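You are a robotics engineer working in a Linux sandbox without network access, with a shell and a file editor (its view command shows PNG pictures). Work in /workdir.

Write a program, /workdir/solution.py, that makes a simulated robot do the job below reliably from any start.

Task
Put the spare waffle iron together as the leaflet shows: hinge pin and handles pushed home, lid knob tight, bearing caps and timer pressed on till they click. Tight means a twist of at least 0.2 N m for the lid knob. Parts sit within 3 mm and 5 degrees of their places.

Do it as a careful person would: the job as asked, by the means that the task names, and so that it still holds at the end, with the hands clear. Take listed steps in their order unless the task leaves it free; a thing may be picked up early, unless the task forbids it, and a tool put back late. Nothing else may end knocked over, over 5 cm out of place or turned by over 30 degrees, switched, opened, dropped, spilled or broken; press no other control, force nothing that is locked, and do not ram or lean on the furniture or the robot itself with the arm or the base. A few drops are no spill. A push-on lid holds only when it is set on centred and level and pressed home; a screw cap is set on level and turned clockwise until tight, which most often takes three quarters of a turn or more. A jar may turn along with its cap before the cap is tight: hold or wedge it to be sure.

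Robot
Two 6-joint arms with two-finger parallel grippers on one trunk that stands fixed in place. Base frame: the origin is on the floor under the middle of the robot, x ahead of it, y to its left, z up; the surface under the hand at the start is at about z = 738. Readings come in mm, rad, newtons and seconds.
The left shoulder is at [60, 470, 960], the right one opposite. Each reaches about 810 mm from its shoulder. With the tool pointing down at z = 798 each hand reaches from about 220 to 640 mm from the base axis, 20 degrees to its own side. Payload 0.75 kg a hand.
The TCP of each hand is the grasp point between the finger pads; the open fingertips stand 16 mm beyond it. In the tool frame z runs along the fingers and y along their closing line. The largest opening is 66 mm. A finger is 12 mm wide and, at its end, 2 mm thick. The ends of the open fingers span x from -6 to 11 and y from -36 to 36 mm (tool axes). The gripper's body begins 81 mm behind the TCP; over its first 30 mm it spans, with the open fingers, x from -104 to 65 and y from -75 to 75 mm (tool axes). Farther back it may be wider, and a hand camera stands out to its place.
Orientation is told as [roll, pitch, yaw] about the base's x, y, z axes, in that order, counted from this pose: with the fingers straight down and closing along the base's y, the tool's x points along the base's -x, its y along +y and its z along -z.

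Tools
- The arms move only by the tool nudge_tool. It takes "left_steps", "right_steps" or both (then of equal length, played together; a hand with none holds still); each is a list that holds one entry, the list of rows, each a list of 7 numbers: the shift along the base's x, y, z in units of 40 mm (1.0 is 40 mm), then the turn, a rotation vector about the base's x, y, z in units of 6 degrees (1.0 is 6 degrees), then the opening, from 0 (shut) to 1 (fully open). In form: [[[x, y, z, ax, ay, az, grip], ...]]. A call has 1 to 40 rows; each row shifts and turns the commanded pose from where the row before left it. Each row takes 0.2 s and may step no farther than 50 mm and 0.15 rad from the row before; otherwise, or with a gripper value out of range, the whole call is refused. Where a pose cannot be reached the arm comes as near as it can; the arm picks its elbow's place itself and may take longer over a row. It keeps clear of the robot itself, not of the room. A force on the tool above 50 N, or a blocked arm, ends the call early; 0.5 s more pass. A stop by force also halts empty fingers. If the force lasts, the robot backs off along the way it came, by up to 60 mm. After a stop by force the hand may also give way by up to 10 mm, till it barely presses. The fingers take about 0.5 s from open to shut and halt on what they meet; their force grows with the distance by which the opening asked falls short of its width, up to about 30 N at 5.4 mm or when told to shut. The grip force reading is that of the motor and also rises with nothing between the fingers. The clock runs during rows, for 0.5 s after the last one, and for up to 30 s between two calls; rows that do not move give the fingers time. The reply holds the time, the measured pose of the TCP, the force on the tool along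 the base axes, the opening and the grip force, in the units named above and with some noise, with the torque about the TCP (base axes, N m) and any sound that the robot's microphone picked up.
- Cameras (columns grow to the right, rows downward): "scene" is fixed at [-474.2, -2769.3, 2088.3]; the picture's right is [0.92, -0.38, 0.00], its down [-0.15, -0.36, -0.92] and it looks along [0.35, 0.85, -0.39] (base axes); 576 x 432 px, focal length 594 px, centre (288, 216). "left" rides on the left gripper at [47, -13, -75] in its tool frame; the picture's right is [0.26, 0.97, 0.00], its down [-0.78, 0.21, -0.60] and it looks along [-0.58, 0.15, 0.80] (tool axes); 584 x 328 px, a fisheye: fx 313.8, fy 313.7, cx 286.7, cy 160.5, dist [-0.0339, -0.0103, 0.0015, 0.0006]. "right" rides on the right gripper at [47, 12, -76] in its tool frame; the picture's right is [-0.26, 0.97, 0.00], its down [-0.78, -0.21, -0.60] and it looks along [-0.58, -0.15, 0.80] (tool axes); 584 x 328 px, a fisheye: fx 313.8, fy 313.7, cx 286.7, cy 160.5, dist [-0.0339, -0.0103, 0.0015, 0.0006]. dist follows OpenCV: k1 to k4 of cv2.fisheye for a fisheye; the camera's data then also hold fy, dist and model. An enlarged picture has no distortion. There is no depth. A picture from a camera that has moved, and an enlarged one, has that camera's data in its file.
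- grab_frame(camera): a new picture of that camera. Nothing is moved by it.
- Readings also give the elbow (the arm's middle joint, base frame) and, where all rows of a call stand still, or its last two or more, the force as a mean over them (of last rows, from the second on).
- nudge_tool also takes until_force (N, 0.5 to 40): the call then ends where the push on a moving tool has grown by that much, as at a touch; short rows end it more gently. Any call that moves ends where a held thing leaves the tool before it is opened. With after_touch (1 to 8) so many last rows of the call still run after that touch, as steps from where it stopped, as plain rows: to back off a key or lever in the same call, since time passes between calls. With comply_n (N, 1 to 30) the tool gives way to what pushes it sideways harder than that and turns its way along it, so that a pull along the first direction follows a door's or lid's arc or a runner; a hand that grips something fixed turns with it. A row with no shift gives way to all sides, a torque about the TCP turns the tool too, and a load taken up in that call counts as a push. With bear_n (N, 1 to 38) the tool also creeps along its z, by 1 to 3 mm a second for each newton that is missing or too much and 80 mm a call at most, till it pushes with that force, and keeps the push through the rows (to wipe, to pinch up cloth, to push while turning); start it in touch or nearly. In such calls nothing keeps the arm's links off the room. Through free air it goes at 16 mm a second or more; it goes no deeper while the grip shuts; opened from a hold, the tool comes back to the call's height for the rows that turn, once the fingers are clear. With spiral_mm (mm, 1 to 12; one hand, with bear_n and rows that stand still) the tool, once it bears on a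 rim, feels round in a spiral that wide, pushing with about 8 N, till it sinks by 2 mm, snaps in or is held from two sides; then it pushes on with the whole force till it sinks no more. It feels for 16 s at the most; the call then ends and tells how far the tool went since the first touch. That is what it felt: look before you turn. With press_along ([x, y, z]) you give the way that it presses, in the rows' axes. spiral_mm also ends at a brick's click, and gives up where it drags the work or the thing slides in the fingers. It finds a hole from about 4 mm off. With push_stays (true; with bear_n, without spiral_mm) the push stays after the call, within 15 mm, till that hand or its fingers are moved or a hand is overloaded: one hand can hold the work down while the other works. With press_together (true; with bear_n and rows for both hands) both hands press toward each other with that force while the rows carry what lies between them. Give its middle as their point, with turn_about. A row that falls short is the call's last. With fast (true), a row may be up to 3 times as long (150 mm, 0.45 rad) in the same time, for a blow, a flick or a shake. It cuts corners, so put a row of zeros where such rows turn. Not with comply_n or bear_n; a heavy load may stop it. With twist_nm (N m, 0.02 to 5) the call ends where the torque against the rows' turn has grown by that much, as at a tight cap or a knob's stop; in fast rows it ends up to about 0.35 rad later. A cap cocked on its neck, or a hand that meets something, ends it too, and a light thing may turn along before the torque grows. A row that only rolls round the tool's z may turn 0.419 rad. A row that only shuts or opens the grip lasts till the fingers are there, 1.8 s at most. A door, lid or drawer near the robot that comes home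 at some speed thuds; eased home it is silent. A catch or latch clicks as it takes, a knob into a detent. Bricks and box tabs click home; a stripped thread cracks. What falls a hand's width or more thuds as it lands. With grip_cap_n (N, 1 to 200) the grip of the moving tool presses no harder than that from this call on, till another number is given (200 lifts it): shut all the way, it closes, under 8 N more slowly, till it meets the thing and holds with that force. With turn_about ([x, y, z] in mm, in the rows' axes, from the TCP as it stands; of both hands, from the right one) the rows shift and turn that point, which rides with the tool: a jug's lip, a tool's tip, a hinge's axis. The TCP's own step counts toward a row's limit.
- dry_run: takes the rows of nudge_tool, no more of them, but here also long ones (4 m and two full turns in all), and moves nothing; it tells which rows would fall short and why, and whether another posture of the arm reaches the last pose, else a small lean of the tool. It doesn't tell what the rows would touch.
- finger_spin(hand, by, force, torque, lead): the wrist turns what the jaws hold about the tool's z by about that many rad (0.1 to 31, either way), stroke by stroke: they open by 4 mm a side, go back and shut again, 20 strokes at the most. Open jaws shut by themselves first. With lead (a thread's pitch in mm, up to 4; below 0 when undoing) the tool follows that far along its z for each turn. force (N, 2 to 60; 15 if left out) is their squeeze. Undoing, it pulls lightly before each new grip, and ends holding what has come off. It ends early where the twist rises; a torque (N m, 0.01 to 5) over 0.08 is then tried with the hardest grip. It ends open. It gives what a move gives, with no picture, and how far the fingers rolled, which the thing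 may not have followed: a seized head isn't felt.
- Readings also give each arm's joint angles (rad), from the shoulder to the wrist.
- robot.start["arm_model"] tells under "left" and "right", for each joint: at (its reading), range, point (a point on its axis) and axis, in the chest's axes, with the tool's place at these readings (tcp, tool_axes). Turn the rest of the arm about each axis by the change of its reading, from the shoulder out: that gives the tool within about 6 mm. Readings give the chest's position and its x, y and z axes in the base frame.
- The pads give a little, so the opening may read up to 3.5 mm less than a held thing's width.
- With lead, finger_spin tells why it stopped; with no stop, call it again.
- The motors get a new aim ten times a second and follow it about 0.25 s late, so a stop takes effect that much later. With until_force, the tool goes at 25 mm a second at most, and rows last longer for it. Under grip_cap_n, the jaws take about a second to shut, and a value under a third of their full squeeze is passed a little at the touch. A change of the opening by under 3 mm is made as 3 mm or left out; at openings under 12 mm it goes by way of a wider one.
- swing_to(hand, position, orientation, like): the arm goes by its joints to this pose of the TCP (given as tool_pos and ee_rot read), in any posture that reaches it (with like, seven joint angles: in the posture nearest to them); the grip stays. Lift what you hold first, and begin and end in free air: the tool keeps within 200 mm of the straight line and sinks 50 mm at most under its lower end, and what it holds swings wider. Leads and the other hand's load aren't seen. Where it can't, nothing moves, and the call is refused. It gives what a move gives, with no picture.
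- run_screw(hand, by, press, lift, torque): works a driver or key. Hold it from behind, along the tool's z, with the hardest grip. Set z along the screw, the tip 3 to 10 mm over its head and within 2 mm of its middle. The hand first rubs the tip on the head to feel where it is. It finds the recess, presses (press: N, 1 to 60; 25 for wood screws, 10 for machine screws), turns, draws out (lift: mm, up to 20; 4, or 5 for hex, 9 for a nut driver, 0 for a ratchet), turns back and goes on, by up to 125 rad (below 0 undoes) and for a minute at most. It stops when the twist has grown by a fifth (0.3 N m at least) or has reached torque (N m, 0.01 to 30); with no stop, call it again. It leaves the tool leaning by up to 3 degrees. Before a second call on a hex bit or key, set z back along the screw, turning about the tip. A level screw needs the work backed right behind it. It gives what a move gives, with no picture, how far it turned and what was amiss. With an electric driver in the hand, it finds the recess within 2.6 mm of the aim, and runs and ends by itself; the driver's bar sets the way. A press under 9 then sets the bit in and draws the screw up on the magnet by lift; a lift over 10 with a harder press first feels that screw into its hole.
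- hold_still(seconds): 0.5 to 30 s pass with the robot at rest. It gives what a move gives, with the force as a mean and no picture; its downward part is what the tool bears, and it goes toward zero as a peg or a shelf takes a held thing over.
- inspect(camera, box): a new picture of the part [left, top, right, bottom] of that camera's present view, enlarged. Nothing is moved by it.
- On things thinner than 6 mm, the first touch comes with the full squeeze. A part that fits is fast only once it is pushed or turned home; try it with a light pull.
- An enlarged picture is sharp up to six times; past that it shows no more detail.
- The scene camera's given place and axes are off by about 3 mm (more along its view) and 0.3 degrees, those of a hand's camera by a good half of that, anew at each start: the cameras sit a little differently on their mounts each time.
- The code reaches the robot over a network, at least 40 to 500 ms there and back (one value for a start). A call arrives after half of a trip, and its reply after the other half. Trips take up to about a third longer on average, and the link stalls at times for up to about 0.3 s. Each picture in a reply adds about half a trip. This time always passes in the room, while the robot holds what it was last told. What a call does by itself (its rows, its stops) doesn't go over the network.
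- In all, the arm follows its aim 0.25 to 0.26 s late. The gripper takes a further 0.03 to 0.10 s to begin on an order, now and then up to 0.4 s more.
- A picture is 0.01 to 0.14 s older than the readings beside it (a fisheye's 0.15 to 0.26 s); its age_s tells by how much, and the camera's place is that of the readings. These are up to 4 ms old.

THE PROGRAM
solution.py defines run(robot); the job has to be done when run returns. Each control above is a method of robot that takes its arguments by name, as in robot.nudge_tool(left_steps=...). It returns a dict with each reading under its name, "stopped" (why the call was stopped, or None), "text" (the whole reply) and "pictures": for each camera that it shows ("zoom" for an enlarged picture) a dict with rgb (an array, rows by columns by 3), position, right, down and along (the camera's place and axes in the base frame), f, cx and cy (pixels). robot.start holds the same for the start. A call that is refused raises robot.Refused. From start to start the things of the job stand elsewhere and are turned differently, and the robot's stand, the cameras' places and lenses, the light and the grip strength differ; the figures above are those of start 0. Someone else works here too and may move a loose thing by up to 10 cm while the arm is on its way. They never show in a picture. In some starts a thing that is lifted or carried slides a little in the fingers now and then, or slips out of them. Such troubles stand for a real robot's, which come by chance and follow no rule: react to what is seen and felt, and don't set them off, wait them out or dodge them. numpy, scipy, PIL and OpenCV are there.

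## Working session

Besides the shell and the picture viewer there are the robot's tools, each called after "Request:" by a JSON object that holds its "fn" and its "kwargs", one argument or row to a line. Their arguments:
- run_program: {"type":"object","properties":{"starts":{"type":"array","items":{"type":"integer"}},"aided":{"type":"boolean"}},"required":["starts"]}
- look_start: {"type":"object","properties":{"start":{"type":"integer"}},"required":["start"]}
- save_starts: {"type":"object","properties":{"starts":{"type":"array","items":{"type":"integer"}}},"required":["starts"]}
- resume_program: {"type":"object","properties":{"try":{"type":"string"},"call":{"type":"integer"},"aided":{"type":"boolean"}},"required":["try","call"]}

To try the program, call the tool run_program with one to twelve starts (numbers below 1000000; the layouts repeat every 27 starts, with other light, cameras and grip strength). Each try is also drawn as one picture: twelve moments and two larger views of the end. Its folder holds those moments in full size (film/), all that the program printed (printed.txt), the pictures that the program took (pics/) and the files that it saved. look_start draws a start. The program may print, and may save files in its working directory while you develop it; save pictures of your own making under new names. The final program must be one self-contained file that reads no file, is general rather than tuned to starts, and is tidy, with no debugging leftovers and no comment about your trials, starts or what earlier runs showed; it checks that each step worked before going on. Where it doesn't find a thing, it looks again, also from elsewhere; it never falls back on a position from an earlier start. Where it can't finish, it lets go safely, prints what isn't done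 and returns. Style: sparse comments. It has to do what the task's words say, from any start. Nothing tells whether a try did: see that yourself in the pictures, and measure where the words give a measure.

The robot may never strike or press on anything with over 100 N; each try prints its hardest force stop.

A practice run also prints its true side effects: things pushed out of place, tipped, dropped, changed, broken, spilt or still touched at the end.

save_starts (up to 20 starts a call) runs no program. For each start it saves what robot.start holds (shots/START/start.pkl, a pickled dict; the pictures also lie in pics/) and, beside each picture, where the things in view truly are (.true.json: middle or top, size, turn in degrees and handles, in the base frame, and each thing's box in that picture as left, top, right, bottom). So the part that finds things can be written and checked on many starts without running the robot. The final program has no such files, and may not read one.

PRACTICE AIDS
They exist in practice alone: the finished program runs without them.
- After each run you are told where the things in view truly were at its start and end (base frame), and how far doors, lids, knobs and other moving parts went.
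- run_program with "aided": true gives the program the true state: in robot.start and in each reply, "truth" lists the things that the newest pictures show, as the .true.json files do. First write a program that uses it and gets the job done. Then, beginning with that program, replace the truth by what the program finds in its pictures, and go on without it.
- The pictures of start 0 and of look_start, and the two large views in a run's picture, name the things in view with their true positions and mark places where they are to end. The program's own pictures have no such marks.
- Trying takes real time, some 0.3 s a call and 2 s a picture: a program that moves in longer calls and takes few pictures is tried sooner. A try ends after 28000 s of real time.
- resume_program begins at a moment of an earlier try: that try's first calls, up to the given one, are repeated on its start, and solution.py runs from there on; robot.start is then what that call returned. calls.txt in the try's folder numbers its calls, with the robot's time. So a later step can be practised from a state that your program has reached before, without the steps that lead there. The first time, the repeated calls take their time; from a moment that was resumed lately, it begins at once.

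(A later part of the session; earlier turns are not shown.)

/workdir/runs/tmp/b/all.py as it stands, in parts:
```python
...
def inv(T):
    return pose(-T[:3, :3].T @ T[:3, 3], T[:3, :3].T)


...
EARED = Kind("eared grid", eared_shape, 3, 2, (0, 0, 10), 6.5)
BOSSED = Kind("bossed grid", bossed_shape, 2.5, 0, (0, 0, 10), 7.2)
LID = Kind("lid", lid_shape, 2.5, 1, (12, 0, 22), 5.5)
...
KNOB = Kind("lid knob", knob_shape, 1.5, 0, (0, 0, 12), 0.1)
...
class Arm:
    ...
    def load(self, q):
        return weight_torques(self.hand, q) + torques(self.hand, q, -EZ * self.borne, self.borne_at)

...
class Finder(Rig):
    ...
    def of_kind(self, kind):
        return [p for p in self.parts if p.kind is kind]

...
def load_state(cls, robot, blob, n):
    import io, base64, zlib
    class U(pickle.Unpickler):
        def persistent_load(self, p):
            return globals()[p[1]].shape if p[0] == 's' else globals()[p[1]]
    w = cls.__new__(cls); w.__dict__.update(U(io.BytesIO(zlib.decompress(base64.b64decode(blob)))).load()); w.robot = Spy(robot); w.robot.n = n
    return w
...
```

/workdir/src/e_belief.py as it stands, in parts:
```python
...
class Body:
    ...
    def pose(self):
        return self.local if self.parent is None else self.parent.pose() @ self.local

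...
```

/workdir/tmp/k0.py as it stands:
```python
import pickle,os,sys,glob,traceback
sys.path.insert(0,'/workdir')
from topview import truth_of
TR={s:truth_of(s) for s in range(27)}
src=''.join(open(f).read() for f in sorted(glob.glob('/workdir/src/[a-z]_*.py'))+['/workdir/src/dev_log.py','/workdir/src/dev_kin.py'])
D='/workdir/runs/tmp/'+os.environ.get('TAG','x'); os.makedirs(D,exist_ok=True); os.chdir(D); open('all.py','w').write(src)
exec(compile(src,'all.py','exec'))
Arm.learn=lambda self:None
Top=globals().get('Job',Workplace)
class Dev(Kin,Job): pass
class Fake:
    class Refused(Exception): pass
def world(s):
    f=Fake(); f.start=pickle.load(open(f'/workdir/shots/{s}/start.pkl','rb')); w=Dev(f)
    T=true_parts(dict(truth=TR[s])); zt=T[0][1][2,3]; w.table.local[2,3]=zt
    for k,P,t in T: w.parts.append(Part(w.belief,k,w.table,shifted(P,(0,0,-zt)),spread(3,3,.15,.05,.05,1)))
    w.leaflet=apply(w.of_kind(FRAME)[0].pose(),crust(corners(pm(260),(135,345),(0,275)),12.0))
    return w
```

```bash
cd /workdir && for s in 3 4 5 8 11 13 14 15 17 18 19; do echo "== $s $(grep 'JUDGE hinge' runs/046_start$s/out.txt | cut -c20-)"; grep -E "REPORT.*hinge pin" runs/046_start$s/out.txt | tail -4 | cut -c1-150; done; ls runs/046_start13 | grep -v '^v' | head -40; cat runs/046_start13/printed.txt | tail -30
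```

```text
== 3   [-1.22 -2.21 -4.  ] yaw 0.0 height 27.0
   REPORT c935 hinge pin vs seat (-0.2 -13.2 -1.6 | -0.8 0.1 0.3) truth [373.0, -18.0, 894.0] z[882.0, 905.0] yaw -94.0
   REPORT c946 hinge pin vs seat (0.4 -0.3 -1.4 | -1.6 -1.9 -1.0) truth [386.0, -19.0, 894.0] z[883.0, 905.0] yaw -94.0
   REPORT c952 hinge pin vs seat (0.1 -0.4 -0.3 | -1.7 -0.6 -1.2) truth [386.0, -20.0, 894.0] z[883.0, 905.0] yaw -94.0
   REPORT c1186 hinge pin vs seat (0.1 -1.0 -1.5 | -1.6 0.7 1.1) truth [384.0, -18.0, 894.0] z[880.0, 907.0] yaw -94.0
== 4   [-0.38  0.81 -3.  ] yaw 0.0 height 25.0
   REPORT c1230 hinge pin vs seat (-1.0 -1.0 -1.0 | -1.4 5.6 0.6) truth [413.0, -16.0, 889.0] z[878.0, 901.0] yaw -95.0
   REPORT c1232 hinge pin vs seat (-1.1 -1.2 -0.8 | -1.3 6.0 0.9) truth [413.0, -16.0, 889.0] z[878.0, 901.0] yaw -95.0
   REPORT c1254 hinge pin vs seat (-0.2 -1.4 0.0 | -1.9 4.3 -0.2) truth [414.0, -16.0, 889.0] z[877.0, 902.0] yaw -95.0
   REPORT c1275 hinge pin vs seat (0.6 -0.4 -0.0 | 2.5 0.6 0.3) truth [414.0, -16.0, 889.0] z[877.0, 902.0] yaw -95.0
== 5   [-0.65  0.92 -1.  ] yaw 0.0 height 21.0
   REPORT c1063 hinge pin vs seat (-0.2 -0.7 -1.8 | -1.2 1.3 -0.8) truth [431.0, -11.0, 891.0] z[880.0, 903.0] yaw -93.0
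   REPORT c1312 hinge pin vs seat (0.2 2.0 -2.0 | -3.5 4.2 0.7) truth [431.0, -10.0, 891.0] z[880.0, 903.0] yaw -92.0
   REPORT c1313 hinge pin vs seat (0.3 2.4 -1.8 | -4.2 5.5 1.2) truth [431.0, -10.0, 891.0] z[880.0, 903.0] yaw -92.0
   REPORT c1331 hinge pin vs seat (-0.1 -0.4 -0.8 | -3.0 -0.2 -0.1) truth [431.0, -11.0, 891.0] z[881.0, 902.0] yaw -92.0
== 8   [ 0.67 -1.08 -2.  ] yaw 9.0 height 24.0
   REPORT c987 hinge pin vs seat (0.7 -12.7 -1.5 | -2.6 -0.5 0.1) truth [346.0, -9.0, 893.0] z[882.0, 904.0] yaw 64.0
   REPORT c996 hinge pin vs seat (1.0 -0.3 -1.5 | -2.3 -1.4 -0.5) truth [359.0, -10.0, 893.0] z[882.0, 904.0] yaw 58.0
   REPORT c1002 hinge pin vs seat (1.0 -0.4 -1.1 | -2.4 -3.4 -1.4) truth [358.0, -10.0, 893.0] z[881.0, 905.0] yaw -88.0
   REPORT c1017 hinge pin vs seat (-0.2 -0.4 -0.6 | -2.6 -1.0 0.2) truth [359.0, -10.0, 893.0] z[882.0, 904.0] yaw -23.0
== 11   [-0.35 -0.36 -2.  ] yaw 1.0 height 22.0
   REPORT c1325 hinge pin vs seat (0.3 -1.7 -0.4 | -2.2 2.7 -1.4) truth [352.0, -4.0, 882.0] z[870.0, 895.0] yaw -99.0
   REPORT c1346 hinge pin vs seat (-0.2 -1.9 -0.1 | -2.0 4.2 -0.5) truth [352.0, -4.0, 882.0] z[870.0, 895.0] yaw -99.0
   REPORT c1348 hinge pin vs seat (-0.8 -0.4 -0.2 | -2.0 6.2 0.8) truth [352.0, -4.0, 882.0] z[870.0, 895.0] yaw -99.0
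   REPORT c1362 hinge pin vs seat (-0.1 -0.3 -0.1 | -2.6 -0.4 -0.0) truth [351.0, -4.0, 882.0] z[871.0, 893.0] yaw -98.0
== 13   [-0.11  1.07 -5.  ] yaw -1.0 height 29.0
   REPORT c1176 hinge pin vs seat (0.8 -1.1 -0.1 | -0.6 1.9 1.6) truth [350.0, -19.0, 883.0] z[870.0, 897.0] yaw -86.0
   REPORT c1196 hinge pin vs seat (0.6 -0.4 0.0 | -0.4 -3.9 1.5) truth [350.0, -19.0, 883.0] z[870.0, 897.0] yaw -86.0
   REPORT c1211 hinge pin vs seat (-1.0 -0.4 -0.3 | 2.3 -2.9 -1.3) truth [349.0, -20.0, 883.0] z[868.0, 898.0] yaw -87.0
   REPORT c1229 hinge pin vs seat (-1.1 0.8 0.0 | 1.7 -3.3 -1.1) truth [350.0, -20.0, 883.0] z[869.0, 898.0] yaw -87.0
== 14   [-0.44 -0.42 -1.  ] yaw 1.0 height 22.0
   REPORT c1228 hinge pin vs seat (-0.2 -2.9 -1.3 | -3.0 3.7 0.8) truth [352.0, -12.0, 881.0] z[869.0, 893.0] yaw -99.0
   REPORT c1229 hinge pin vs seat (-1.0 -3.0 -1.2 | -3.1 5.6 1.2) truth [352.0, -12.0, 881.0] z[869.0, 893.0] yaw -99.0
   REPORT c1251 hinge pin vs seat (-0.3 -0.4 -0.2 | 1.5 4.2 -0.2) truth [355.0, -13.0, 881.0] z[869.0, 893.0] yaw -99.0
   REPORT c1266 hinge pin vs seat (0.1 -0.5 -0.2 | -3.0 -1.8 -0.1) truth [355.0, -13.0, 881.0] z[870.0, 892.0] yaw -99.0
== 15   [-1.36 -0.22 -1.  ] yaw 0.0 height 21.0
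   REPORT c1005 hinge pin vs seat (-0.4 -0.3 -1.3 | -2.0 0.6 -1.6) truth [366.0, -20.0, 895.0] z[883.0, 907.0] yaw -94.0
   REPORT c1228 hinge pin vs seat (-0.7 -0.7 -1.8 | -2.4 4.8 0.6) truth [366.0, -18.0, 895.0] z[883.0, 907.0] yaw -93.0
   REPORT c1229 hinge pin vs seat (-1.4 -0.6 -1.7 | -2.4 6.1 1.1) truth [366.0, -18.0, 895.0] z[883.0, 907.0] yaw -93.0
   REPORT c1245 hinge pin vs seat (0.0 -0.2 0.3 | -3.1 -2.0 -0.4) truth [366.0, -18.0, 895.0] z[885.0, 906.0] yaw -94.0
== 17   [-1.61 -0.11 -1.  ] yaw 0.0 height 22.0
   REPORT c945 hinge pin vs seat (-0.1 -13.8 -1.5 | -0.8 -0.0 0.2) truth [338.0, -16.0, 887.0] z[875.0, 899.0] yaw -92.0
   REPORT c953 hinge pin vs seat (-1.0 -0.2 1.0 | 2.2 1.1 0.7) truth [351.0, -17.0, 887.0] z[876.0, 898.0] yaw -92.0
   REPORT c959 hinge pin vs seat (-0.4 -0.6 -1.0 | -2.1 2.4 -1.1) truth [351.0, -17.0, 887.0] z[875.0, 898.0] yaw -92.0
   REPORT c1197 hinge pin vs seat (-0.3 -0.8 -1.6 | -2.5 0.4 1.2) truth [350.0, -17.0, 887.0] z[876.0, 898.0] yaw -92.0
== 18   [-1.55  1.53 -1.  ] yaw 0.0 height 21.0
   REPORT c1202 hinge pin vs seat (-1.3 -1.8 -1.9 | -1.5 5.5 0.9) truth [347.0, -12.0, 879.0] z[867.0, 890.0] yaw -98.0
   REPORT c1203 hinge pin vs seat (-1.7 -2.1 -1.8 | -1.9 6.3 1.5) truth [347.0, -12.0, 879.0] z[867.0, 890.0] yaw -98.0
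   REPORT c1222 hinge pin vs seat (-0.2 -0.5 -0.0 | 2.1 4.2 -0.6) truth [349.0, -13.0, 879.0] z[867.0, 890.0] yaw -98.0
   REPORT c1239 hinge pin vs seat (-0.2 -0.4 -0.3 | -3.0 -1.0 -0.3) truth [349.0, -13.0, 879.0] z[868.0, 889.0] yaw -98.0
== 19   [-1.26 -0.96 -1.  ] yaw 0.0 height 22.0
   REPORT c1030 hinge pin vs seat (0.2 -0.9 -1.3 | -2.5 3.9 -1.2) truth [407.0, -25.0, 890.0] z[878.0, 901.0] yaw -89.0
   REPORT c1046 hinge pin vs seat (0.6 -0.8 -0.8 | -1.2 -3.3 -0.5) truth [406.0, -25.0, 890.0] z[878.0, 901.0] yaw -89.0
   REPORT c1064 hinge pin vs seat (0.1 -1.3 -0.4 | -1.1 -1.3 -0.5) truth [405.0, -25.0, 890.0] z[878.0, 901.0] yaw -89.0
   REPORT c1352 hinge pin vs seat (0.4 -0.8 -1.1 | -2.4 -2.4 0.1) truth [406.0, -23.0, 890.0] z[879.0, 901.0] yaw -89.0
calls.txt
film
film.png
moves.pkl
out.txt
pics
printed.txt
solution.py
state_s0_353.pkl
state_s10_863.pkl
state_s11_931.pkl
state_s12_1019.pkl
state_s13_1073.pkl
state_s14_1130.pkl
state_s14_1153.pkl
state_s14_1155.pkl
state_s14_1229.pkl
state_s1_409.pkl
state_s2_443.pkl
state_s3_479.pkl
state_s4_525.pkl
state_s5_582.pkl
state_s6_630.pkl
state_s7_685.pkl
state_s8_764.pkl
state_s9_825.pkl
state_table_76.pkl
```

```bash
cd /workdir && grep -E "hinge pin" runs/046_start13/out.txt | tail -32 | cut -c1-160; ls runs/046_start13/v1[12]*.jpg | tr '\n' ' '; cat vv.py
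```

```text
    v910 l hinge pin     ok  m0.68 n105 s12.1 d(0.1 0.3 0.6 | 2.1 -0.0 -1.2) err [11.69  1.33  0.19] -0.3
   REPORT c910 hinge pin vs seat (0.7 -16.1 -0.6 | -2.4 0.2 0.3) truth [336.0, -21.0, 884.0] z[874.0, 895.0] yaw -86.0
    v924 r hinge pin     ok  m0.83 n 63 s 2.9 d(-0.1 0.1 1.7 | 3.7 -0.3 0.3) err [12.18  1.47  3.79] -0.9
    v925 l hinge pin     ok  m0.60 n 92 s15.8 d(-0.7 -0.1 0.1 | 1.0 0.6 1.6) err [12.08  1.99  3.97] -0.0
   REPORT c925 hinge pin vs seat (-0.6 -0.5 1.4 | 3.5 -0.2 0.6) truth [351.0, -20.0, 884.0] z[872.0, 895.0] yaw -86.0
    v930 r hinge pin     ok  m0.85 n 88 s 1.8 d(0.1 -0.2 0.8 | 1.9 -1.5 -0.1) err [13.17  0.93  2.73] 0.1
    v931 l hinge pin     ok  m0.69 n126 s13.3 d(-0.3 -0.3 -0.3 | -1.6 2.2 -1.0) err [13.08  1.07  2.56] -0.2
   REPORT c931 hinge pin vs seat (0.0 -0.5 0.2 | 0.8 -0.1 -0.7) truth [350.0, -20.0, 884.0] z[872.0, 895.0] yaw -87.0
    v961 r hinge pin     ok  m0.81 n 21 s 5.7 d(-0.7 0.5 -0.6 | -0.7 -0.1 0.5) err [11.64  0.62  3.43] 0.3
    v1033 r hinge pin     ok  m0.82 n 18 s 7.3 d(0.5 0.3 -1.0 | -0.7 -1.0 -0.5) err [13.55  0.69  2.93] -0.5
    v1036 r hinge pin     ok  m0.75 n 16 s 8.0 d(0.1 0.4 -0.5 | -0.1 -0.0 0.5) err [13.72  0.57  2.71] -0.1
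    v1054 r hinge pin     ok  m0.76 n 59 s 8.3 d(0.6 -1.0 0.0 | 0.4 -1.4 0.1) err [12.78  0.98  2.67] 0.2
    v1157 r hinge pin     ok  m0.75 n125 s15.0 d(0.8 -1.0 0.9 | -1.8 -4.7 2.1) err [12.65  0.08  2.81] 0.4
   REPORT c1157 hinge pin vs seat (0.9 -0.7 -0.8 | -0.9 -5.0 0.8) truth [349.0, -19.0, 883.0] z[871.0, 896.0] yaw -86.0
    v1158 r hinge pin     ok  m0.75 n125 s 5.5 d(0.7 -0.9 0.8 | -0.9 -1.8 0.9) err [12.31 -0.12  2.89] 1.0
   REPORT c1158 hinge pin vs seat (1.0 -1.1 -0.7 | -1.5 -6.4 1.4) truth [349.0, -19.0, 883.0] z[871.0, 896.0] yaw -86.0
    v1160 r hinge pin     ok  m0.86 n 49 s 3.9 d(-0.3 -0.4 0.8 | -0.4 -0.0 0.2) err [12.18  0.32  2.93] 1.4
    v1176 r hinge pin     ok  m0.46 n 80 s 3.0 d(0.9 -1.2 -0.2 | -0.7 2.1 1.5) err [11.09  0.32  4.63] 1.5
   REPORT c1176 hinge pin vs seat (0.8 -1.1 -0.1 | -0.6 1.9 1.6) truth [350.0, -19.0, 883.0] z[870.0, 897.0] yaw -86.0
    v1178 r hinge pin     ok  m0.51 n 42 s 4.8 d(0.1 0.6 -0.1 | 0.6 0.6 0.5) err [11.19  0.64  4.55] 2.0
    v1194 r hinge pin     BAD m0.44 n 72 s 7.9 d(0.1 -0.9 -0.3 | -0.6 -1.3 4.9) err [12.08  0.87  4.81] -0.4
    v1194 r hinge pin     BAD m0.59 n 61 s28.8 d(-9.8 15.0 -5.5 | 2.1 1.8 6.5) err [12.08  0.87  4.81] -0.4
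    v1194 r hinge pin     BAD m0.51 n139 s 8.5 d(4.3 -21.0 -10.1 | 9.9 -0.2 0.0) err [12.08  0.87  4.81] -0.4
    v1196 r hinge pin     ok  m0.64 n124 s 8.3 d(1.6 -1.4 1.7 | -0.8 -4.6 1.6) err [12.1   0.52  4.79] 1.2
   REPORT c1196 hinge pin vs seat (0.6 -0.4 0.0 | -0.4 -3.9 1.5) truth [350.0, -19.0, 883.0] z[870.0, 897.0] yaw -86.0
    v1198 r hinge pin     BAD m0.64 n 80 s37.3 d(-2.6 0.4 -1.1 | -1.3 2.8 -0.2) err [11.79  0.24  4.89] 1.2
    v1211 r hinge pin     ok  m0.48 n 84 s 8.9 d(-1.2 -0.5 -0.2 | 2.5 -3.2 -1.1) err [13.08  3.07  6.6 ] -0.8
   REPORT c1211 hinge pin vs seat (-1.0 -0.4 -0.3 | 2.3 -2.9 -1.3) truth [349.0, -20.0, 883.0] z[868.0, 898.0] yaw -87.0
    v1213 r hinge pin     ok  m0.48 n 61 s 9.0 d(-0.3 0.1 -0.2 | -1.4 -1.5 0.3) err [12.87  2.91  6.45] -0.7
    v1229 r hinge pin     ok  m0.71 n 72 s31.7 d(-1.6 2.5 -3.8 | 3.4 -5.2 -0.4) err [13.2   3.34  6.04] -0.7
   REPORT c1229 hinge pin vs seat (-1.1 0.8 0.0 | 1.7 -3.3 -1.1) truth [350.0, -20.0, 883.0] z[869.0, 898.0] yaw -87.0
JUDGE hinge pin      [-0.11  1.07 -5.  ] yaw -1.0 height 29.0
runs/046_start13/v1103.jpg runs/046_start13/v1104.jpg runs/046_start13/v1112.jpg runs/046_start13/v1113.jpg runs/046_start13/v1123.jpg runs/046_start13/v1124.jpg runs/046_start13/v1129.jpg runs/046_start13/v1130.jpg runs/046_start13/v1133.jpg runs/046_start13/v1135.jpg runs/046_start13/v1153.jpg runs/046_start13/v1155.jpg runs/046_start13/v1157.jpg runs/046_start13/v1158.jpg runs/046_start13/v1160.jpg runs/046_start13/v1176.jpg runs/046_start13/v1178.jpg runs/046_start13/v1194.jpg runs/046_start13/v1196.jpg runs/046_start13/v1198.jpg runs/046_start13/v1211.jpg runs/046_start13/v1213.jpg runs/046_start13/v1229.jpg runs/046_start13/v1231.jpg import sys,glob,cv2,numpy as np
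d=sys.argv[1]; fs=sorted(glob.glob(f'runs/{d}/v*.jpg')); cols=int(sys.argv[2]); k=float(sys.argv[3])
if len(sys.argv)>4:
    sel=[]
    for a in sys.argv[4:]:
        lo,hi=(a.split('-')+[a])[:2]; sel+=[f for f in fs if int(lo)<=int(f[-8:-4])<=int(hi)]
    fs=sel
ims=[cv2.imread(f) for f in fs]; ims=[cv2.resize(i,None,fx=k,fy=k,interpolation=cv2.INTER_AREA if k<1 else cv2.INTER_CUBIC) for i in ims]
rows=[]
for i in range(0,len(ims),cols):
    r=ims[i:i+cols]; h=max(x.shape[0] for x in r); w=max(x.shape[1] for x in ims)
    M=np.zeros((h,w*cols,3),np.uint8)
    for j,x in enumerate(r): M[:x.shape[0],j*w:j*w+x.shape[1]]=x
    rows.append(M)
cv2.imwrite('tmp/a.png',np.vstack(rows)); print(len(ims))
```

```bash
cd /workdir && rm -f tmp/a.png && python vv.py 046_start13 3 0.9 1157 1160 1176 1196 1211 1229
```

```text
6
```

View /workdir/tmp/a.png

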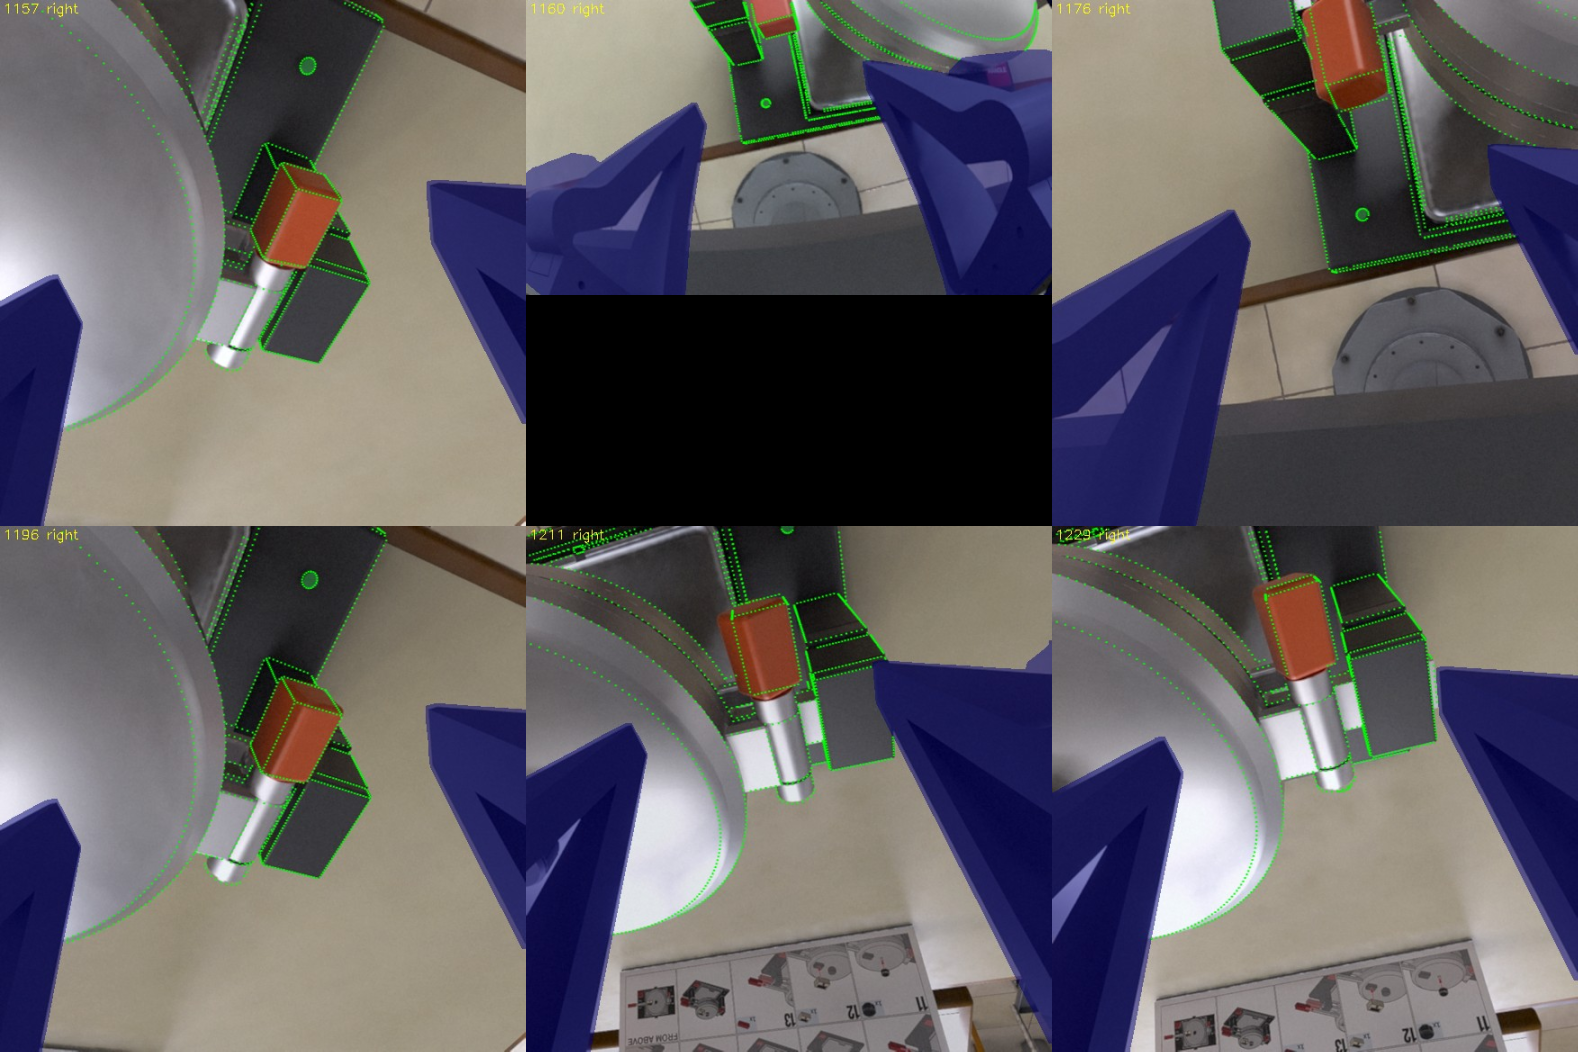

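```bash
cd /workdir && for k in "housing" "eared grid" "bossed grid" "lid vs"; do echo "#### $k"; for s in 3 4 5 8 11 13 14 15 16 17 18 19; do j=${k% vs}; echo "$s $(grep -E "REPORT c[0-9]+ $k" runs/046_start$s/out.txt | tail -1 | sed 's/.*vs seat//; s/truth.*//') $(grep -E "JUDGE $j  " runs/046_start$s/out.txt | cut -c20-48)"; done; done; cat start0/pics/000_scene.json | head -c 600; ls shots/0/pics; python - <<'E'
import json
d=json.load(open('/workdir/shots/0/pics/000_scene.true.json'))
for t in (d if isinstance(d,list) else d.get('things',d)): print(str(t)[:330])
E
```

```text
#### housing
3  (0.3 0.9 -0.1 | 0.5 -0.1 0.0)    [-0.89 -0.2   0.  ] yaw 0.0
4  (0.6 0.6 -0.0 | 0.5 -0.3 -0.0)    [-0.89  0.5   0.  ] yaw 0.0
5  (0.9 0.7 0.9 | -0.1 -0.2 -0.0)    [ 0.04 -0.57  0.  ] yaw 0.0
8  (-0.5 0.4 0.4 | 0.0 -0.3 0.1)    [ 1.11 -0.06  0.  ] yaw 0.0
11  (-0.1 -0.3 0.3 | 0.2 -0.2 -0.0)    [-0.71  1.32  0.  ] yaw 0.0
13  (0.7 0.4 0.6 | 0.0 -0.0 0.0)    [-0.89  0.2   0.  ] yaw 0.0
14  (-0.5 1.1 -0.1 | 0.3 -0.3 -0.0)    [-0.39  0.05  0.  ] yaw 0.0
15  (-0.2 0.9 0.5 | -0.1 -0.0 0.0)    [-0.96  0.8   0.  ] yaw 0.0
16  (-0.6 0.2 -0.5 | 0.1 -0.4 0.2)    [-1.96  0.73  0.  ] yaw 0.0
17  (0.6 0.6 0.3 | 0.1 -0.2 -0.0)    [-1.99  0.36  0.  ] yaw 0.0
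18  (0.0 0.6 -0.3 | 0.7 -0.3 0.0)    [-1.68  0.48  0.  ] yaw 0.0
19  (-0.1 0.4 1.0 | 0.0 -0.3 -0.1)    [-1.01 -0.7   0.  ] yaw 0.0
#### eared grid
3  (-0.1 0.6 -0.4 | -0.2 0.1 -0.1)    [-1.07  0.93  0.  ] yaw 1.0
4  (-0.9 -0.3 0.7 | -0.6 0.0 0.3)    [-1.99 -0.17  0.  ] yaw 0.0
5  (-0.3 -0.4 -0.3 | -0.3 0.1 0.6)    [-0.03  1.    0.  ] yaw 0.0
8  (0.2 -0.0 -0.3 | -0.3 -0.0 -0.5)    [ 1.07 -0.93  0.  ] yaw -1.
11  (-0.9 0.0 -0.5 | -0.2 0.1 0.2)    [-1.14  0.83  0.  ] yaw 1.0
13  (0.4 0.8 -0.4 | 0.1 -0.1 -0.4)    [-1.    0.07  0.  ] yaw 0.0
14  (0.0 0.6 -0.1 | -0.2 0.1 -0.6)    [-0.98 -0.17  0.  ] yaw 0.0
15  (0.5 0.4 0.6 | -1.0 -0.1 0.9)    [-2.06  0.86  0.  ] yaw 0.0
16  (-0.2 0.7 -0.3 | -0.1 0.1 0.5)    [-2.13  1.86  0.  ] yaw 0.0
17  (0.0 0.6 -0.1 | -0.3 -0.1 0.0)    [-2.03  0.93  0.  ] yaw 0.0
18  (0.8 0.6 -0.4 | -0.2 0.0 0.2)    [-1.98 -0.28  0.  ] yaw 0.0
19  (-1.0 -0.1 0.0 | -0.1 0.0 0.1)    [-2.    0.03  0.  ] yaw 0.0
#### bossed grid
3  (-0.2 -0.2 0.3 | -0.5 0.3 -0.2)    [-1.46  1.36  0.  ] yaw -0.
4  (0.5 -0.6 0.5 | -0.2 0.5 -0.1)    [-0.7   2.12  0.  ] yaw -0.
5  (0.7 -0.3 0.5 | -0.1 0.3 -0.0)    [0. 0. 0.] yaw 0.0 height 5
8  (1.4 0.4 0.2 | -0.2 -0.1 -0.1)    [ 0.87 -2.69  0.  ] yaw -0.
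11  (-0.2 -0.3 0.0 | -0.4 0.3 -0.3)    [0.26 1.39 0.  ] yaw 0.0 he
13  (0.2 0.7 0.3 | -0.1 -0.2 -0.1)    [0.34 1.37 0.  ] yaw -0.0 h
14  (-0.8 0.9 0.7 | -0.1 0.4 0.0)    [-1.52  1.3   0.  ] yaw 0.0
15  (-0.8 1.0 0.4 | -0.3 0.7 -0.1)    [-1.51  1.31  0.  ] yaw 0.0
16    [-731.61  255.59 -923.  ] y
17  (-0.5 0.6 0.6 | 0.1 0.2 -0.0)    [-1.69  2.48  0.  ] yaw 0.0
18  (-0.3 -0.6 0.5 | 0.1 -0.0 0.0)    [-1.13  1.65  0.  ] yaw -0.
19  (0.3 0.9 0.2 | -0.1 -0.0 -0.1)    [-1.42  1.41  0.  ] yaw -0.
#### lid vs
3  (0.4 -0.4 -0.1 | -0.0 0.1 0.2)    [-0.37  0.33  0.  ] yaw 0.0
4  (-0.0 0.4 -0.2 | -0.2 0.2 0.3)    [-1.3   0.34  0.  ] yaw 0.0
5  (-0.8 -0.4 -0.2 | -0.0 0.1 0.2)    [-0.43 -0.83  0.  ] yaw 0.0
8  (0.1 -0.1 -0.3 | 0.1 0.1 0.1)    [ 0.83 -2.59  0.  ] yaw -1.
11  (0.2 -0.7 0.1 | -0.1 -0.2 -0.1)    [-0.84  0.65 -1.  ] yaw 0.0
13  (-0.0 -0.5 0.0 | 0.0 -0.0 0.1)    [-0.37 -0.33 -1.  ] yaw 0.0
14  (-0.2 -0.4 -0.0 | -0.0 -0.0 0.1)    [-1.5  -0.41  0.  ] yaw 0.0
15  (-1.2 -0.6 -0.5 | 0.1 0.2 -0.1)    [-1.3  -0.73 -1.  ] yaw 0.0
16    [ 359.08    6.43 -136.  ] y
17  (0.2 -0.7 0.1 | -0.0 -0.0 -0.1)    [-1.43 -0.87  0.  ] yaw 0.0
18  (-1.1 -1.0 -0.5 | 0.1 0.0 -0.1)    [-1.83 -0.56  0.  ] yaw -1.
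19  (-0.4 0.3 0.0 | -0.0 0.1 0.1)    [-1.49 -0.06  0.  ] yaw 0.0
{"position": [-474.2, -2769.3, 2088.3], "right": [0.9249, -0.3803, 0.0], "down": [-0.149, -0.3625, -0.92], "along": [0.3499, 0.8509, -0.3919], "f": 593.5, "cx": 288.0, "cy": 216.0, "age_s": 0.041}000_left.json
000_left.png
000_left.true.json
000_right.json
000_right.png
000_right.true.json
000_scene.json
000_scene.png
000_scene.true.json
{'name': 'waffle iron frame', 'centre': [591.0, -113.0, 790.0], 'size': [340.0, 210.0, 104.0], 'yaw': -84.0, 'tilt': 0, 'foot_top_z': [738.0, 842.0], 'box': [255, 211, 319, 256]}
{'name': 'drip pan', 'centre': [762.0, -538.0, 754.0], 'size': [200.0, 180.0, 32.0], 'yaw': -130.0, 'tilt': 0, 'foot_top_z': [738.0, 770.0], 'box': [329, 255, 374, 281]}
{'name': 'bearing block', 'centre': [337.0, -168.0, 758.0], 'size': [24.0, 38.0, 40.0], 'yaw': -98.0, 'tilt': 0, 'foot_top_z': [738.0, 778.0], 'box': [239, 244, 248, 253]}
{'name': 'bearing block', 'centre': [457.0, -282.0, 758.0], 'size': [24.0, 38.0, 40.0], 'yaw': 61.0, 'tilt': 0, 'foot_top_z': [738.0, 778.0], 'box': [269, 249, 278, 258]}
{'name': 'iron housing', 'centre': [337.0, 285.0, 762.0], 'size': [418.0, 190.0, 49.0], 'yaw': 95.0, 'tilt': 0, 'foot_top_z': [738.0, 787.0], 'box': [209, 206, 238, 231]}
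{'name': 'eared waffle grid', 'centre': [585.0, 185.0, 750.0], 'size': [174.0, 230.0, 25.0], 'yaw': -87.0, 'tilt': 0, 'foot_top_z': [738.0, 763.0], 'box': [246, 210, 285, 226]}
{'name': 'bossed waffle grid', 'centre': [655.0, 442.0, 767.0], 'size': [174.0, 174.0, 57.0], 'yaw': -12.0, 'tilt': 0, 'foot_top_z': [738.0, 795.0], 'box': [248, 194, 276, 207]}
{'name': 'iron lid', 'centre': [451.0, -560.0, 761.0], 'size': [375.0, 190.0, 46.0], 'yaw': -77.0, 'tilt': 0, 'foot_top_z': [738.0, 784.0], 'box': [266, 263, 320, 298]}
{'name': 'hinge pin', 'centre': [332.0, -307.0, 748.0], 'size': [20.0, 90.0, 20.0], 'yaw': -157.0, 'tilt': 0, 'foot_top_z': [738.0, 758.0], 'box': [244, 257, 258, 266]}
{'name': 'iron handle', 'centre': [393.0, -88.0, 748.0], 'size': [74.0, 24.0, 20.0], 'yaw': -22.0, 'tilt': 0, 'foot_top_z': [738.0, 758.0], 'box': [242, 240, 256, 245]}
{'name': 'iron handle', 'centre': [699.0, -331.0, 748.0], 'size': [74.0, 24.0, 20.0], 'yaw': -7.0, 'tilt': 0, 'foot_top_z': [738.0, 758.0], 'box': [314, 248, 329, 255]}
{'name': 'bearing cap', 'centre': [373.0, 3.0, 756.0], 'size': [31.0, 49.0, 36.0], 'yaw': -58.0, 'tilt': 0, 'foot_top_z': [738.0, 774.0], 'box': [235, 230, 245, 240]}
{'name': 'bearing cap', 'centre': [272.0, -40.0, 756.0], 'size': [31.0, 49.0, 36.0], 'yaw': 150.0, 'tilt': 0, 'foot_top_z': [738.0, 774.0], 'box': [220, 236, 228, 246]}
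{'name': 'lid knob', 'centre': [310.0, -112.0, 748.0], 'size': [30.0, 30.0, 21.0], 'yaw': -140.0, 'tilt': 0, 'foot_top_z': [738.0, 759.0]}
{'name': 'clip-on timer', 'centre': [423.0, -191.0, 748.0], 'size': [48.0, 36.0, 20.0], 'yaw': -64.0, 'tilt': 0, 'foot_top_z': [738.0, 758.0], 'box': [255, 246, 267, 254]}
```

```bash
cd /workdir && cat > tmp/st.py <<'E'
exec(open('/workdir/tmp/k0.py').read())
import io, base64, zlib
def state(run, name):
    f = sorted(glob.glob(f'/workdir/runs/{run}/state_{name}_*.pkl'), key=lambda f: int(f[:-4].split('_')[-1]))[-1]
    r = Fake(); r.start = {}
    return load_state(Full, r, base64.b64encode(zlib.compress(open(f,'rb').read(),1)), 0)
E
cat > tmp/k27.py <<'E'
exec(open('/workdir/tmp/st.py').read())
for s in (3,4,5,11,13,14,15,17,18,19):
    out=[]
    for n in ('s4','s6','s7','s9','s14'):
        w = state(f'046_start{s}', n)
        out.append((inv(w.frame.pose())@w.housing.pose())[:2,3].round(1))
    print(s, *out, '|', *[(k.name[:3], *(inv(w.frame.pose())@w.of_kind(k)[0].pose())[:2,3].round(1).tolist()) for k in (EARED,BOSSED,LID,KNOB)])
E
python tmp/k27.py; cat src/e_belief.py | sed -n 1,170p
```

```text
3 [0.3 0.9] [-0.1  0.8] [0.6 0.4] [-1.7  0.4] [-1.3 -0.1] | ('ear', -2.2, -0.4) ('bos', -1.3, -0.0) ('lid', -0.9, 0.2) ('lid', -1.5, 0.7)
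4 [0.6 0.6] [-0.5  0.7] [0.5 0.4] [-0.7  0.2] [-0.9  0.7] | ('ear', -1.2, 0.5) ('bos', -0.6, 0.2) ('lid', -1.7, 0.0) ('lid', -2.9, 0.8)
5 [0.9 0.7] [-0.3  0.4] [-0.2  0.4] [-0.6 -0.3] [-0.6  0.2] | ('ear', -0.7, 0.6) ('bos', -0.3, -0.4) ('lid', -1.4, -0.2) ('lid', -0.8, -0.3)
11 [-0.1 -0.3] [-1.1 -0.1] [-1.   0.1] [-1.4 -0.3] [-0.9  0.7] | ('ear', -1.6, 1.1) ('bos', -0.4, -0.1) ('lid', -1.5, 0.2) ('lid', -2.0, 0.7)
13 [0.7 0.4] [0.2 1.1] [-1.   0.7] [-1.3  0.8] [-0.6  0.3] | ('ear', -1.0, -0.2) ('bos', -1.2, 0.8) ('lid', -1.1, -0.0) ('lid', -1.5, 0.6)
14 [-0.5  1.1] [-0.9  1.3] [-0.9  1.2] [-0.6  0.5] [-0.4  0.2] | ('ear', -1.3, 0.2) ('bos', -1.7, -0.2) ('lid', -1.4, 0.0) ('lid', -2.1, 0.7)
15 [-0.2  0.9] [-0.5  0.9] [0.1 0.6] [-0.8  0. ] [-0.5  0.1] | ('ear', -1.9, 0.4) ('bos', -1.7, -0.5) ('lid', -1.2, -0.8) ('lid', -1.7, -0.7)
17 [0.6 0.6] [0.7 0.9] [-0.2  0.7] [-1.6  0.5] [-0.9  0.2] | ('ear', -0.8, -0.2) ('bos', -2.1, -0.5) ('lid', -0.8, -0.7) ('lid', -1.8, -0.8)
18 [0.  0.6] [-0.6  1. ] [-1.1  0.9] [-1.9  0.7] [-1.   0.1] | ('ear', -1.7, -0.7) ('bos', -1.2, -0.0) ('lid', -1.9, -0.7) ('lid', -2.1, -0.8)
19 [-0.1  0.4] [-1.1  0.8] [-1.3  0.7] [-1.   0.7] [-1.   0.2] | ('ear', -2.0, 0.0) ('bos', -1.6, -0.2) ('lid', -1.6, 0.1) ('lid', -2.6, 0.5)


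# ---------------------------------------------------------------- what is known, and how well

class Belief:
    """A Kalman filter over the arms' errors, the cameras' mounts and the places of all things."""

    def __init__(self):
        self.P = np.zeros((0, 0))
        self.nodes = []
        self.dice = np.random.RandomState(1)

    def add(self, node, cov):
        node.at = slice(len(self.P), len(self.P) + len(cov))
        self.P = np.pad(self.P, (0, len(cov)))
        self.P[node.at, node.at] = cov
        self.nodes.append(node)

    def fade(self, at, kept, cov):
        self.P[at, :] *= kept
        self.P[:, at] *= kept
        self.P[at, at] += cov

    def snapshot(self):
        return self.P.copy(), {node: {k: v for k, v in vars(node).items() if k in ("local", "errors")} for node in self.nodes}

    def restore(self, snapshot):
        self.P, self.nodes = snapshot[0].copy(), list(snapshot[1])
        for node in self.nodes:
            vars(node).update(snapshot[1][node])

    def relative(self, eye, body):
        """The body's pose in the camera, its slopes against the state, and its covariance."""
        C = inv(eye.pose()) @ body.pose()
        G = body.slopes() - adjoint(inv(C)) @ eye.slopes()
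        return C, G, G @ self.P @ G.T + spread(0.1, 0.1, 0.1, 0.05, 0.05, 0.05)

    def take(self, eye, body, fit):
        C, G, S = self.relative(eye, body)
        PG = self.P @ G.T
        gain = PG @ np.linalg.inv(S)
        dx = gain @ unscrew(inv(C) @ fit.taken)
        goal = C @ screw(G @ dx)
        for _ in range(2):
            for node in self.nodes:
                node.shift(dx[node.at])
            dx = gain @ unscrew(inv(body.pose()) @ eye.pose() @ goal)
        self.P = self.P - PG @ np.linalg.solve(np.eye(6) + fit.H @ S, fit.H) @ PG.T
        self.P = (self.P + self.P.T) / 2


class Body:
    def __init__(self, belief, parent, local, cov, shape=None):
        self.belief, self.parent, self.local, self.shape = belief, parent, local, shape
        belief.add(self, cov)

    def pose(self):
        return self.local if self.parent is None else self.parent.pose() @ self.local

    def slopes(self):
        if self.parent is None:
            G = np.zeros((6, len(self.belief.P)))
        else:
            G = adjoint(inv(self.local)) @ self.parent.slopes()
        G[:, self.at] += np.eye(6)
        return G

    def shift(self, dx):
        self.local = self.local @ screw(dx)

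    def put(self, parent, local, cov):
        self.parent, self.local = parent, local
        self.belief.fade(self.at, 0.0, cov)

    def loosen(self, cov):
        self.belief.fade(self.at, 1.0, cov)


class Fit:
    """The pose C of a shape in a view, from its edges and a prior (C0, S)."""

    def __init__(self, view, shape, C0, S, others=(), start=None):
        self.view, self.shape, self.C0, self.S, self.others = view, shape, C0, S, others
        self.C = C0 if start is None else start
        self.H = np.zeros((6, 6))
        self.match = self.shown = self.strain = 0.0

    def trace(self, most=400):
        return Trace(self.view, self.shape, self.C, self.others, most)

    def guesses(self, dice, count=3):
        """The likeliest poses, by trying many from the prior on the edge maps."""
        t = self.trace(140)
        if len(t.uv) < 12:
            return []
        root = np.linalg.cholesky(self.S)
        P, cam = apply(self.C, t.X), self.view.cam
        flow = np.array([cam.pixels(apply(self.C @ screw(0.01 * e), t.X)) - cam.pixels(P) for e in root.T]) * 100
        reach = np.sqrt(np.mean(((flow * t.normal).sum(2) ** 2).sum(0)))
        if reach < 1.5:
            return [self.C]
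        t.weight /= t.weight.sum()

        def scores(z, blur):
            uv = t.uv.astype(np.float32) + np.tensordot(z.astype(np.float32), flow.astype(np.float32), 1) + 0.5
            u, v = (np.clip(uv[..., k], 0, self.view.size[k] - 1).astype(int) for k in (0, 1))
            return self.view.edge_maps(blur)[t.bin, v, u] @ t.weight - 0.004 * (z * z).sum(1)

        blur = 2 if reach < 5 else 4 if reach < 18 else 7
        z = dice.randn(int(np.clip(60 * reach ** 1.7, 600, 16000)), 6) * 1.3
        z[0] = 0
        score, found = scores(z, blur), []
        across = (flow * t.normal).sum(2)
        metric = (across * t.weight) @ across.T
        jog = np.linalg.cholesky(np.linalg.inv(np.eye(6) + metric / blur ** 2))
        for _ in range(count):
            best = z[score.argmax()]
            score[(((z - best) @ metric) * (z - best)).sum(1) < (1.2 * blur) ** 2] = -9
            for size, fine in ((1.0, blur), (0.6, min(blur, 4)), (0.4, 2), (0.2, 2)):
                near = best + np.vstack([np.zeros(6), dice.randn(300, 6) @ jog.T * size])
                best = near[scores(near, fine).argmax()]
            found.append(self.C @ screw(root @ best))
        return found

    def refine(self):
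        stiff = np.linalg.inv(self.S)
        for reach, blurs in ((8, (2.5, 2.0, 1.6, 1.3)), (4, (1.2, 1.0, 1.0))):
            t = self.trace()
            if len(t.uv) < 12:
                self.match = self.shown = 0.0
                return self
            t.search(reach)
            scale = self.view.cam.f[0] / np.linalg.norm(apply(self.C, t.X), axis=1)
            for blur in blurs:
                d, trust = t.pull(self.C, blur)
                w = trust * t.weight
                w *= min(0.3, 24 / (w.sum() + 1e-9)) / (0.45 ** 2 + (0.22 * scale) ** 2)
                J = t.slopes(self.C)
                self.H = (J.T * w) @ J
                off = unscrew(inv(self.C0) @ self.C)
                self.C = self.C @ screw(np.linalg.solve(self.H + stiff, (J.T * w) @ d - stiff @ off))
        weight = t.weight * np.where(t.outline, 1.0, 0.5)
        self.shown = t.weight.sum()
        self.match = t.pull(self.C, np.maximum(1.0, 0.25 * scale)[:, None])[1] @ weight / weight.sum()
        self.soften(t.X, np.median(scale), stiff)
        return self

    def soften(self, X, scale, stiff):
        """Allows for the errors that all edges of one view share, and for more if the fit is strained."""
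        middle = X.mean(0)
        sight = middle - inv(self.C)[:3, 3]
        radius = max(np.sqrt(((X - middle) ** 2).sum(1).mean()), 5.0)
        error = np.hypot(0.15, 0.25 / scale)
        N = np.diag(np.r_[np.full(3, error), np.full(3, error / radius + 0.03 * DEG)] ** 2)
        N[:3, :3] += np.outer(sight, sight) * (1.3 * error / radius) ** 2
        N = adjoint(pose(middle)) @ N @ adjoint(pose(middle)).T
        H = self.H + 0.01 * stiff
        seen = np.linalg.solve(H, (H + stiff) @ unscrew(inv(self.C0) @ self.C))
        N = N + np.linalg.inv(H)
        self.strain = seen @ np.linalg.solve(N + self.S, seen)
        self.H = np.linalg.inv(N * max(1.0, self.strain / 7))
        self.taken = self.C0 @ screw(np.linalg.solve(self.H + stiff, self.H @ seen))

    def worth(self):
        return self.match - 0.004 * self.strain

    def best(self, dice, count=3):
        fits = [Fit(self.view, self.shape, self.C0, self.S, self.others, C).refine()
                for C in self.guesses(dice, count)]
        return max(fits, key=Fit.worth, default=self)
```

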